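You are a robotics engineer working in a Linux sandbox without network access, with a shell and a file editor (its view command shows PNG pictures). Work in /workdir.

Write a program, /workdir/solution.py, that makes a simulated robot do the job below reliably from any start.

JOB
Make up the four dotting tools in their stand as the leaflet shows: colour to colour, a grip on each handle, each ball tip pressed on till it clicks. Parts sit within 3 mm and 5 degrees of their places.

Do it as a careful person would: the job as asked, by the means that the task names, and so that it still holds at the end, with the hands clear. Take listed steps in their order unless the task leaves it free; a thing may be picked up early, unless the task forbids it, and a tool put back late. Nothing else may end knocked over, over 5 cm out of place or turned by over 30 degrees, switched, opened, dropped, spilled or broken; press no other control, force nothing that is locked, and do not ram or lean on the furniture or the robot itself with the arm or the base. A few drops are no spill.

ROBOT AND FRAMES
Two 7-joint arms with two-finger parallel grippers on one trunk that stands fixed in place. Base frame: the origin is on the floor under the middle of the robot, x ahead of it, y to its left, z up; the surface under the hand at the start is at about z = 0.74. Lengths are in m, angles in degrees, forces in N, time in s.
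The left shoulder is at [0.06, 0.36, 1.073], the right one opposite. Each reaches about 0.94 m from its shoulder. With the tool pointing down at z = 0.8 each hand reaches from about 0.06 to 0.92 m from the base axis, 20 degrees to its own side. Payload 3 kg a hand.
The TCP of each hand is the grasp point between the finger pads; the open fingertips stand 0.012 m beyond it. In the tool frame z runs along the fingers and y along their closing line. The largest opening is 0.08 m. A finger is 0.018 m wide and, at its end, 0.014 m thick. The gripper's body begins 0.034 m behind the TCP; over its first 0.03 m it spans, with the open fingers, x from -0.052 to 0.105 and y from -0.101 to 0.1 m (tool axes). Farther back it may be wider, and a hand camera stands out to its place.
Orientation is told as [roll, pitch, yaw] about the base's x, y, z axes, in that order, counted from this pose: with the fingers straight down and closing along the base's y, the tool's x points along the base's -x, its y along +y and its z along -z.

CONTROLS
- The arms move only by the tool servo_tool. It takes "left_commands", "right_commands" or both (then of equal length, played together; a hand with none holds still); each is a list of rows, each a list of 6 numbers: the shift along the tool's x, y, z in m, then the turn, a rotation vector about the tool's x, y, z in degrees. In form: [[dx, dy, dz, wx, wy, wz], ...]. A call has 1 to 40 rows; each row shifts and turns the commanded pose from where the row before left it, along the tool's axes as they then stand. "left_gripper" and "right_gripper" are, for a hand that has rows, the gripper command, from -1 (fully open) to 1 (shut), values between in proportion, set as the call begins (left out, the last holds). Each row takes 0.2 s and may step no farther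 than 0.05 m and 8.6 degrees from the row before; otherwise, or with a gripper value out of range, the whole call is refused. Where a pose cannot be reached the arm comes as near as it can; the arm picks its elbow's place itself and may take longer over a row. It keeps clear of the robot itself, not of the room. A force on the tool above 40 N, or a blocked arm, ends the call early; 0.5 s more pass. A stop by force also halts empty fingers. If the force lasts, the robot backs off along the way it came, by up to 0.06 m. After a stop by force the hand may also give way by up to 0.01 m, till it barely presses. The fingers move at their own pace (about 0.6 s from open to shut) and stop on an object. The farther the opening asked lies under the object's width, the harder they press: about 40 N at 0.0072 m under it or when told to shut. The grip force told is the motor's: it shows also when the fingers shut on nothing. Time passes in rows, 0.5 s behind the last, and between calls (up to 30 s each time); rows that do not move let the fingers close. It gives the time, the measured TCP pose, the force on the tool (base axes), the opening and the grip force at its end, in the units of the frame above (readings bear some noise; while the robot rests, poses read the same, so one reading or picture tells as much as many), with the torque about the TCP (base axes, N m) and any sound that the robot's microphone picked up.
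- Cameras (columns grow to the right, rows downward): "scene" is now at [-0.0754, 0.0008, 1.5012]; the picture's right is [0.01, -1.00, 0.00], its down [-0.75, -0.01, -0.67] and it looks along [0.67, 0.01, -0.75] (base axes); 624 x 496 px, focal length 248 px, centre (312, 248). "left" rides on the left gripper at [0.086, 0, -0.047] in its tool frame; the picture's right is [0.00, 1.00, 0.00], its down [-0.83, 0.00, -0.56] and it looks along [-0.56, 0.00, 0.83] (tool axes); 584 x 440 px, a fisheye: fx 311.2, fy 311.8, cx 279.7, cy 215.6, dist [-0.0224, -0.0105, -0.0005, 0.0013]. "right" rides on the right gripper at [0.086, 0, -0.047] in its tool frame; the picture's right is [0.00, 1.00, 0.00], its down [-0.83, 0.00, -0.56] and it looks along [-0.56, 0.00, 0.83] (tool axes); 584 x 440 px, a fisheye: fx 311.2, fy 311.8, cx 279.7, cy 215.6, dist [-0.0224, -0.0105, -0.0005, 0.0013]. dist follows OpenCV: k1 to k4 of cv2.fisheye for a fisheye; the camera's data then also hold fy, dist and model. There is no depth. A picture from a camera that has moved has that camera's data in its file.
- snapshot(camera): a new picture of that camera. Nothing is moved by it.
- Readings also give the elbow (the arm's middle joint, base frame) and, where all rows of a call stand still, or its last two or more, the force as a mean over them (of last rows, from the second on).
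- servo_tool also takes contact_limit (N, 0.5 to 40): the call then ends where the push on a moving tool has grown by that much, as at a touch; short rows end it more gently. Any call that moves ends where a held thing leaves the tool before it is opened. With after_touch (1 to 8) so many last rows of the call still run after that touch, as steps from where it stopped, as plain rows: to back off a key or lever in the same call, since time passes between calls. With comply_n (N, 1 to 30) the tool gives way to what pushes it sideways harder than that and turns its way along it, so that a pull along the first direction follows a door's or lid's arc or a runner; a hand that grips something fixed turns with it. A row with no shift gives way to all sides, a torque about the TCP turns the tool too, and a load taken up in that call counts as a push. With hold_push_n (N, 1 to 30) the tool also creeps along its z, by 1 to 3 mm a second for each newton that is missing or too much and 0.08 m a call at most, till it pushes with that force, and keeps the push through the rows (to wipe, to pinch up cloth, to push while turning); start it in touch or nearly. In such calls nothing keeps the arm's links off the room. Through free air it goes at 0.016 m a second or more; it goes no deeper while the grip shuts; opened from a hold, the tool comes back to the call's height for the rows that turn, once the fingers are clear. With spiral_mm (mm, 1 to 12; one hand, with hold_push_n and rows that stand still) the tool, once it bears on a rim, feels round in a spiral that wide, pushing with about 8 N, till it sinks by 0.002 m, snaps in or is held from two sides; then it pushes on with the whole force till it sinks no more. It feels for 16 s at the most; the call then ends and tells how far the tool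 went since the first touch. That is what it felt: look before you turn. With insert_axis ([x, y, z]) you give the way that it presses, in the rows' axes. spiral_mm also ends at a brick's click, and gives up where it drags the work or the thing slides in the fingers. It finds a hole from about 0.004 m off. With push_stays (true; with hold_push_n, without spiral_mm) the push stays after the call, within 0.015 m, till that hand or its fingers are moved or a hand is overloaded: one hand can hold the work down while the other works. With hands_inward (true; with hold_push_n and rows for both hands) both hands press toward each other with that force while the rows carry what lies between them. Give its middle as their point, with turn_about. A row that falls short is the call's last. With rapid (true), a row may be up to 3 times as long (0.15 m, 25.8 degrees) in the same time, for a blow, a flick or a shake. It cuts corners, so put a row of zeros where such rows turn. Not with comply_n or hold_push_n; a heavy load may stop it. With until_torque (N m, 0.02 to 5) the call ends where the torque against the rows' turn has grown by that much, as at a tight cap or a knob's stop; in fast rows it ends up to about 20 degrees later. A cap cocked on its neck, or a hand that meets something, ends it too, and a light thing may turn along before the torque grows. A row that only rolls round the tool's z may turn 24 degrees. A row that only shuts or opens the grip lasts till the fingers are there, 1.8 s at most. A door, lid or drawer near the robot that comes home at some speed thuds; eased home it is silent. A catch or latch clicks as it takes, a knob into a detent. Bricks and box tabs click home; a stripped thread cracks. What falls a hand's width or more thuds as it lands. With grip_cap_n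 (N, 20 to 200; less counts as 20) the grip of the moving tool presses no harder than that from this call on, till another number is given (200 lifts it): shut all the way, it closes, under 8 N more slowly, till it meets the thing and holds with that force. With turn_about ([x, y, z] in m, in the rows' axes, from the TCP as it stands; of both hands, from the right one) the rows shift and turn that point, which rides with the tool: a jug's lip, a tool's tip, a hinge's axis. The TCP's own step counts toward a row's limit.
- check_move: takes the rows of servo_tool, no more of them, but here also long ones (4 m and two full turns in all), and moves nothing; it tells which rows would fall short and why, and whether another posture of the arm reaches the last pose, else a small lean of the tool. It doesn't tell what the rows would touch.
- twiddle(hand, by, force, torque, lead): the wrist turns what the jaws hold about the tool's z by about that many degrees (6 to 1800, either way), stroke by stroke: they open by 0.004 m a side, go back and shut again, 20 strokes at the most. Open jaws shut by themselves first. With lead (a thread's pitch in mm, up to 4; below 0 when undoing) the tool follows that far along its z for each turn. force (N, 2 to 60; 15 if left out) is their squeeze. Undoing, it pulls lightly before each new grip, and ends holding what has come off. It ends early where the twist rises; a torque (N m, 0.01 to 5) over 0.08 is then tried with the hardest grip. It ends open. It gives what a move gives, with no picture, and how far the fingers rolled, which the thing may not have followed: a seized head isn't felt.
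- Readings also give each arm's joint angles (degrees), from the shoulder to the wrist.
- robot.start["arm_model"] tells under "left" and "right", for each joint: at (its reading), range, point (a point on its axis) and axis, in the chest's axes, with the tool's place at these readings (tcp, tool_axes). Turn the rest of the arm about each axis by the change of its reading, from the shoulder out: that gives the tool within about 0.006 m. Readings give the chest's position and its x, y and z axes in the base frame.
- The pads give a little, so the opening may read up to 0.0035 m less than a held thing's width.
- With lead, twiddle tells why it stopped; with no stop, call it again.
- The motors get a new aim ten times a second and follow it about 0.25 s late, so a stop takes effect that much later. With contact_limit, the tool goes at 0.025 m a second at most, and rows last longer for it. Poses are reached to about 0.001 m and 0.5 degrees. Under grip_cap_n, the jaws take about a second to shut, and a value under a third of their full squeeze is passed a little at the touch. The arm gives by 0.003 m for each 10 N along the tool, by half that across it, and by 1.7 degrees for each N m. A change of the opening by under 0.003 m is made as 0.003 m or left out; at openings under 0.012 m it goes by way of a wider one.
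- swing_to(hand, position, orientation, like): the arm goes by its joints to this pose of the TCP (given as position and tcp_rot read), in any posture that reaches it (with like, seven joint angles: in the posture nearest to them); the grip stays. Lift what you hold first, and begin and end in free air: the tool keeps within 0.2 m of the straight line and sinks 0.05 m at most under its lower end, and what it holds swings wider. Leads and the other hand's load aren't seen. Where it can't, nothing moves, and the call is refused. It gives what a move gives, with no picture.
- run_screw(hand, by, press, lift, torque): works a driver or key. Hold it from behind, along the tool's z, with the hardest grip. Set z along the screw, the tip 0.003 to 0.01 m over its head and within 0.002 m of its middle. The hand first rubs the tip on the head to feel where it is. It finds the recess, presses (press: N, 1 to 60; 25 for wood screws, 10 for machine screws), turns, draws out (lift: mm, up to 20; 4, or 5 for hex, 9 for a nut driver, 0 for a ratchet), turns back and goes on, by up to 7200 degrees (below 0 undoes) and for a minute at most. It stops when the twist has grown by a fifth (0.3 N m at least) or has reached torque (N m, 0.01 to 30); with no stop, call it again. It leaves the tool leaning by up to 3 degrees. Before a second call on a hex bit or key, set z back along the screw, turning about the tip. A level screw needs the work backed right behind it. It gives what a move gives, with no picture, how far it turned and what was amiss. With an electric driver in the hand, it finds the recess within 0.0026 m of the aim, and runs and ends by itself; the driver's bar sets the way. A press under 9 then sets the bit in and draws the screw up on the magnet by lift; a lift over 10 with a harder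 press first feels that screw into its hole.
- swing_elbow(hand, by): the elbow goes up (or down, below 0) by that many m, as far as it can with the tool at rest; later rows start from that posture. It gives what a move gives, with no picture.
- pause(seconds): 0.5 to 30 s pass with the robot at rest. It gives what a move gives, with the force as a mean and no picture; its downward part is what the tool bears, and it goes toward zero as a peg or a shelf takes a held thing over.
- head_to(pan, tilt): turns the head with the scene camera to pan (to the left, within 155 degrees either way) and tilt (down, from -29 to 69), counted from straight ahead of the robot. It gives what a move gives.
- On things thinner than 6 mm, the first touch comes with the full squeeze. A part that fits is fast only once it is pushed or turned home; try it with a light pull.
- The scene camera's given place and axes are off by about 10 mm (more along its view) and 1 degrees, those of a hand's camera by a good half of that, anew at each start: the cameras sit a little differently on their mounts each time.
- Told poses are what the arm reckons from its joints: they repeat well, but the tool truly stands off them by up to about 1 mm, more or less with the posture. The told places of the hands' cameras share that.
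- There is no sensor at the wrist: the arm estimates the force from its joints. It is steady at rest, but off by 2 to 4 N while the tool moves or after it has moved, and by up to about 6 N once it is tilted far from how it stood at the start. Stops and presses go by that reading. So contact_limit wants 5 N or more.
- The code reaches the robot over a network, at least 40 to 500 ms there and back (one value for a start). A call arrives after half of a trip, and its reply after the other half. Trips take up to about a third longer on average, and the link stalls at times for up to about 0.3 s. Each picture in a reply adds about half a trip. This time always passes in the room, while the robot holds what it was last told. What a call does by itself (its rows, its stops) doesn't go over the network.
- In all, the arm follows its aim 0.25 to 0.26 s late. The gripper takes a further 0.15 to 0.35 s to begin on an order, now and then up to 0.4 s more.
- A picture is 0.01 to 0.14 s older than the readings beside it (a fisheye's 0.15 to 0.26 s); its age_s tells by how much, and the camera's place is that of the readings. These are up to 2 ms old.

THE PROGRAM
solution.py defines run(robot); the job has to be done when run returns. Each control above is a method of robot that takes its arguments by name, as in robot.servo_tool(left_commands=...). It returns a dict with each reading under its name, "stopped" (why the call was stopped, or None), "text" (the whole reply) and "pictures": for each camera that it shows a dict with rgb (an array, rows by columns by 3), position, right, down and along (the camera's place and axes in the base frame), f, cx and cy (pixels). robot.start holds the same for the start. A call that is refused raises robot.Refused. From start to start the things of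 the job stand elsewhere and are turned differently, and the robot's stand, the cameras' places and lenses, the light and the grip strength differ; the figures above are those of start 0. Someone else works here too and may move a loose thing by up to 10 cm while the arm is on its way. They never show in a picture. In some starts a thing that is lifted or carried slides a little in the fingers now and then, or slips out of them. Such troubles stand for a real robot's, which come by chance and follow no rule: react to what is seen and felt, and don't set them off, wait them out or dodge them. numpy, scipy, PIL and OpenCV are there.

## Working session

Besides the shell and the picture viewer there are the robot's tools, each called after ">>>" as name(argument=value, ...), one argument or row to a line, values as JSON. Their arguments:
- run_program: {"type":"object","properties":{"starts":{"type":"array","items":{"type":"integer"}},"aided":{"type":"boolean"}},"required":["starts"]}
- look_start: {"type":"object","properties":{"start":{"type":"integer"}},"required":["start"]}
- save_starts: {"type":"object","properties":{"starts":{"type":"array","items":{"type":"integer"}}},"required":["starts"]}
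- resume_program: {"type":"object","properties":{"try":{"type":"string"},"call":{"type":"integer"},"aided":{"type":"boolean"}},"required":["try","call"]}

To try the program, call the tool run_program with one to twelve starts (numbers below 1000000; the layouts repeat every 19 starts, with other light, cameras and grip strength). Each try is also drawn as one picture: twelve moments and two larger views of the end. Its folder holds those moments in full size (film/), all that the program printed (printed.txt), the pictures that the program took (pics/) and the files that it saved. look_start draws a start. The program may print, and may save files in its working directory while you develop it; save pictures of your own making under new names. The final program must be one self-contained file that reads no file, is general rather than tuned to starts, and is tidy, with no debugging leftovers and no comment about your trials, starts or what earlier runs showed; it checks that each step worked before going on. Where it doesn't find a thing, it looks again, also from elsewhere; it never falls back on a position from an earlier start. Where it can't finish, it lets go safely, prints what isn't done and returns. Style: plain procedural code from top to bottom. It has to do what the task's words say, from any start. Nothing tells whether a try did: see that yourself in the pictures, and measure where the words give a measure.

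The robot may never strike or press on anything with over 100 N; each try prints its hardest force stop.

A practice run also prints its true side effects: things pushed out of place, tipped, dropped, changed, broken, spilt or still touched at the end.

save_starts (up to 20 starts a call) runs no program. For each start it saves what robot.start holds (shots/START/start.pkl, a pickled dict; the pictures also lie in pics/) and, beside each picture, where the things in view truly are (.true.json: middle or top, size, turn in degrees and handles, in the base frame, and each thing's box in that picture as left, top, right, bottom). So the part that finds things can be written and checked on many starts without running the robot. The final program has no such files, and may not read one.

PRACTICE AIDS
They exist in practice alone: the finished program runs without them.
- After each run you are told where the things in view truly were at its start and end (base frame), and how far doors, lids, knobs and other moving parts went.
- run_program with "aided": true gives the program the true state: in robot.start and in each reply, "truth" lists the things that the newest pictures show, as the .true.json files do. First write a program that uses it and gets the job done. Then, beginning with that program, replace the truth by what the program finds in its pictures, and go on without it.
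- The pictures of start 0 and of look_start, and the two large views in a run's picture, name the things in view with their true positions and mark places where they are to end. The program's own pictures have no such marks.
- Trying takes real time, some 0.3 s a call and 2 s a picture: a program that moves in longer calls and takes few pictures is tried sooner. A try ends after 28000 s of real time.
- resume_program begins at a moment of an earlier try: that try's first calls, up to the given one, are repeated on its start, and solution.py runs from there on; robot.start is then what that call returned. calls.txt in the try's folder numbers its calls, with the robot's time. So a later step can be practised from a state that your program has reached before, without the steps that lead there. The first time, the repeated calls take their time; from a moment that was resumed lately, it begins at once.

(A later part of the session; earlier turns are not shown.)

View /workdir/pics/b.png

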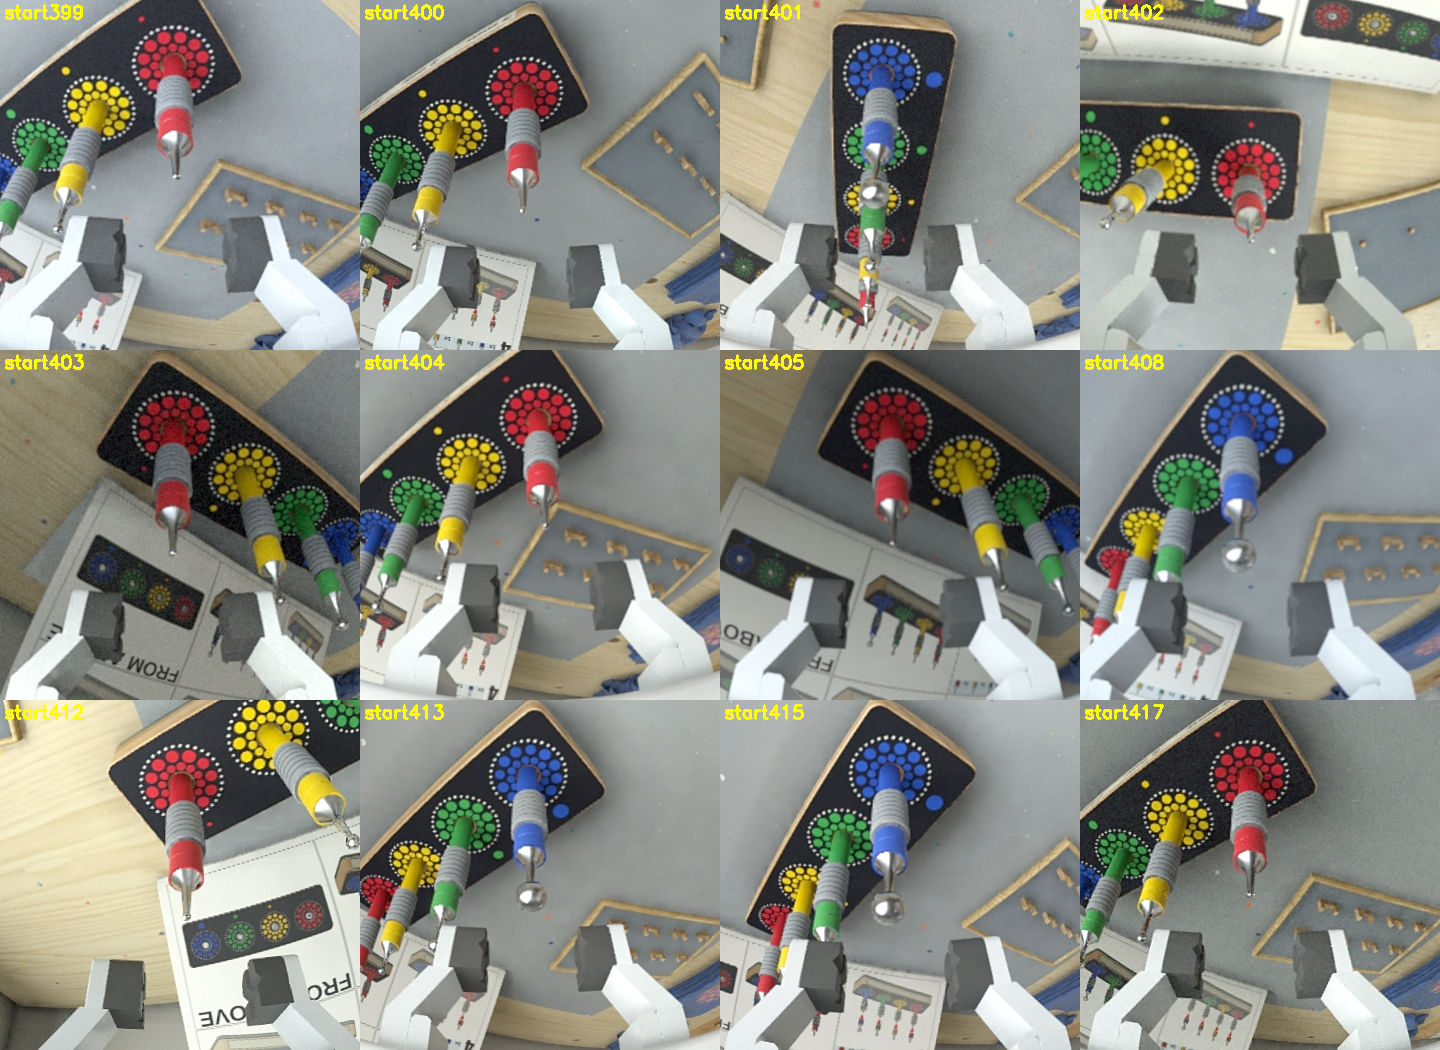

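View /workdir/pics/a.png

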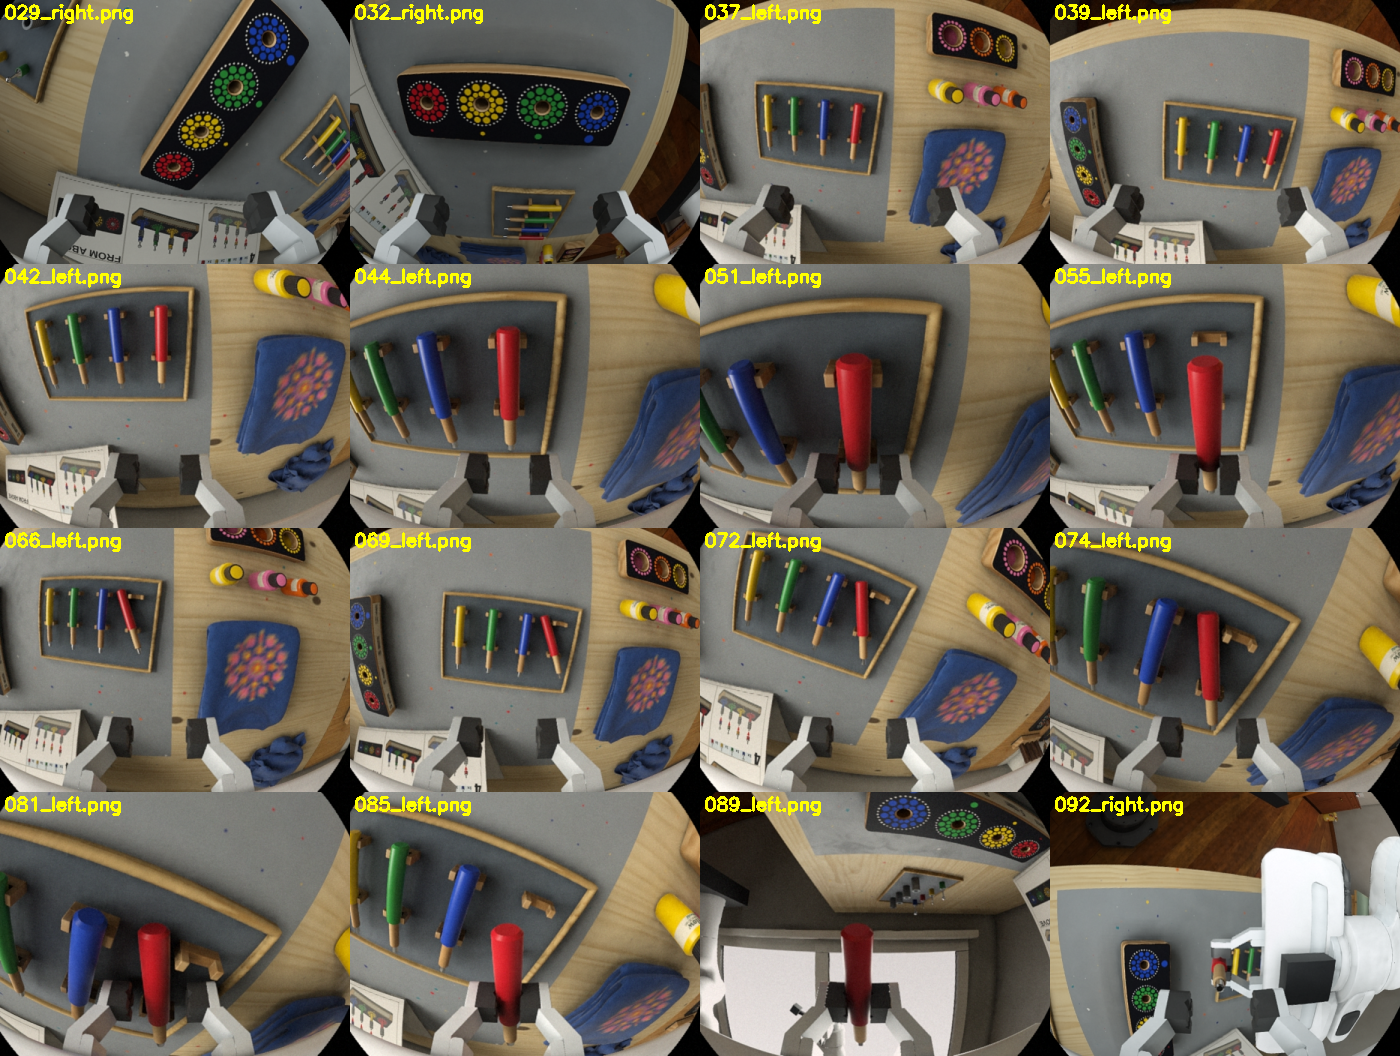

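```bash
cd /workdir; wc -l solution.py; grep -nE "^import|^from|print\(|truth|open\(|pickle" solution.py; grep -niE "start [0-9]|trial|debug|experiment|layout|TODO" solution.py; cmp solution.py runs/025_start399/solution.py && echo "identical to the tried file"
```

```text
1543 solution.py
5:import itertools
7:import cv2
8:import numpy as np
9:from scipy.optimize import least_squares
10:from scipy.spatial.transform import Rotation
757:        print(f"The {hand} arm cannot be parked: {refusal}")
1512:            print(f"{colour} {kind}: {setback}")
1540:        print("Stopped:", setback)
1543:    print("Not done: " + ", ".join(missing) if missing else "All four tools are made up.")
identical to the tried file
```

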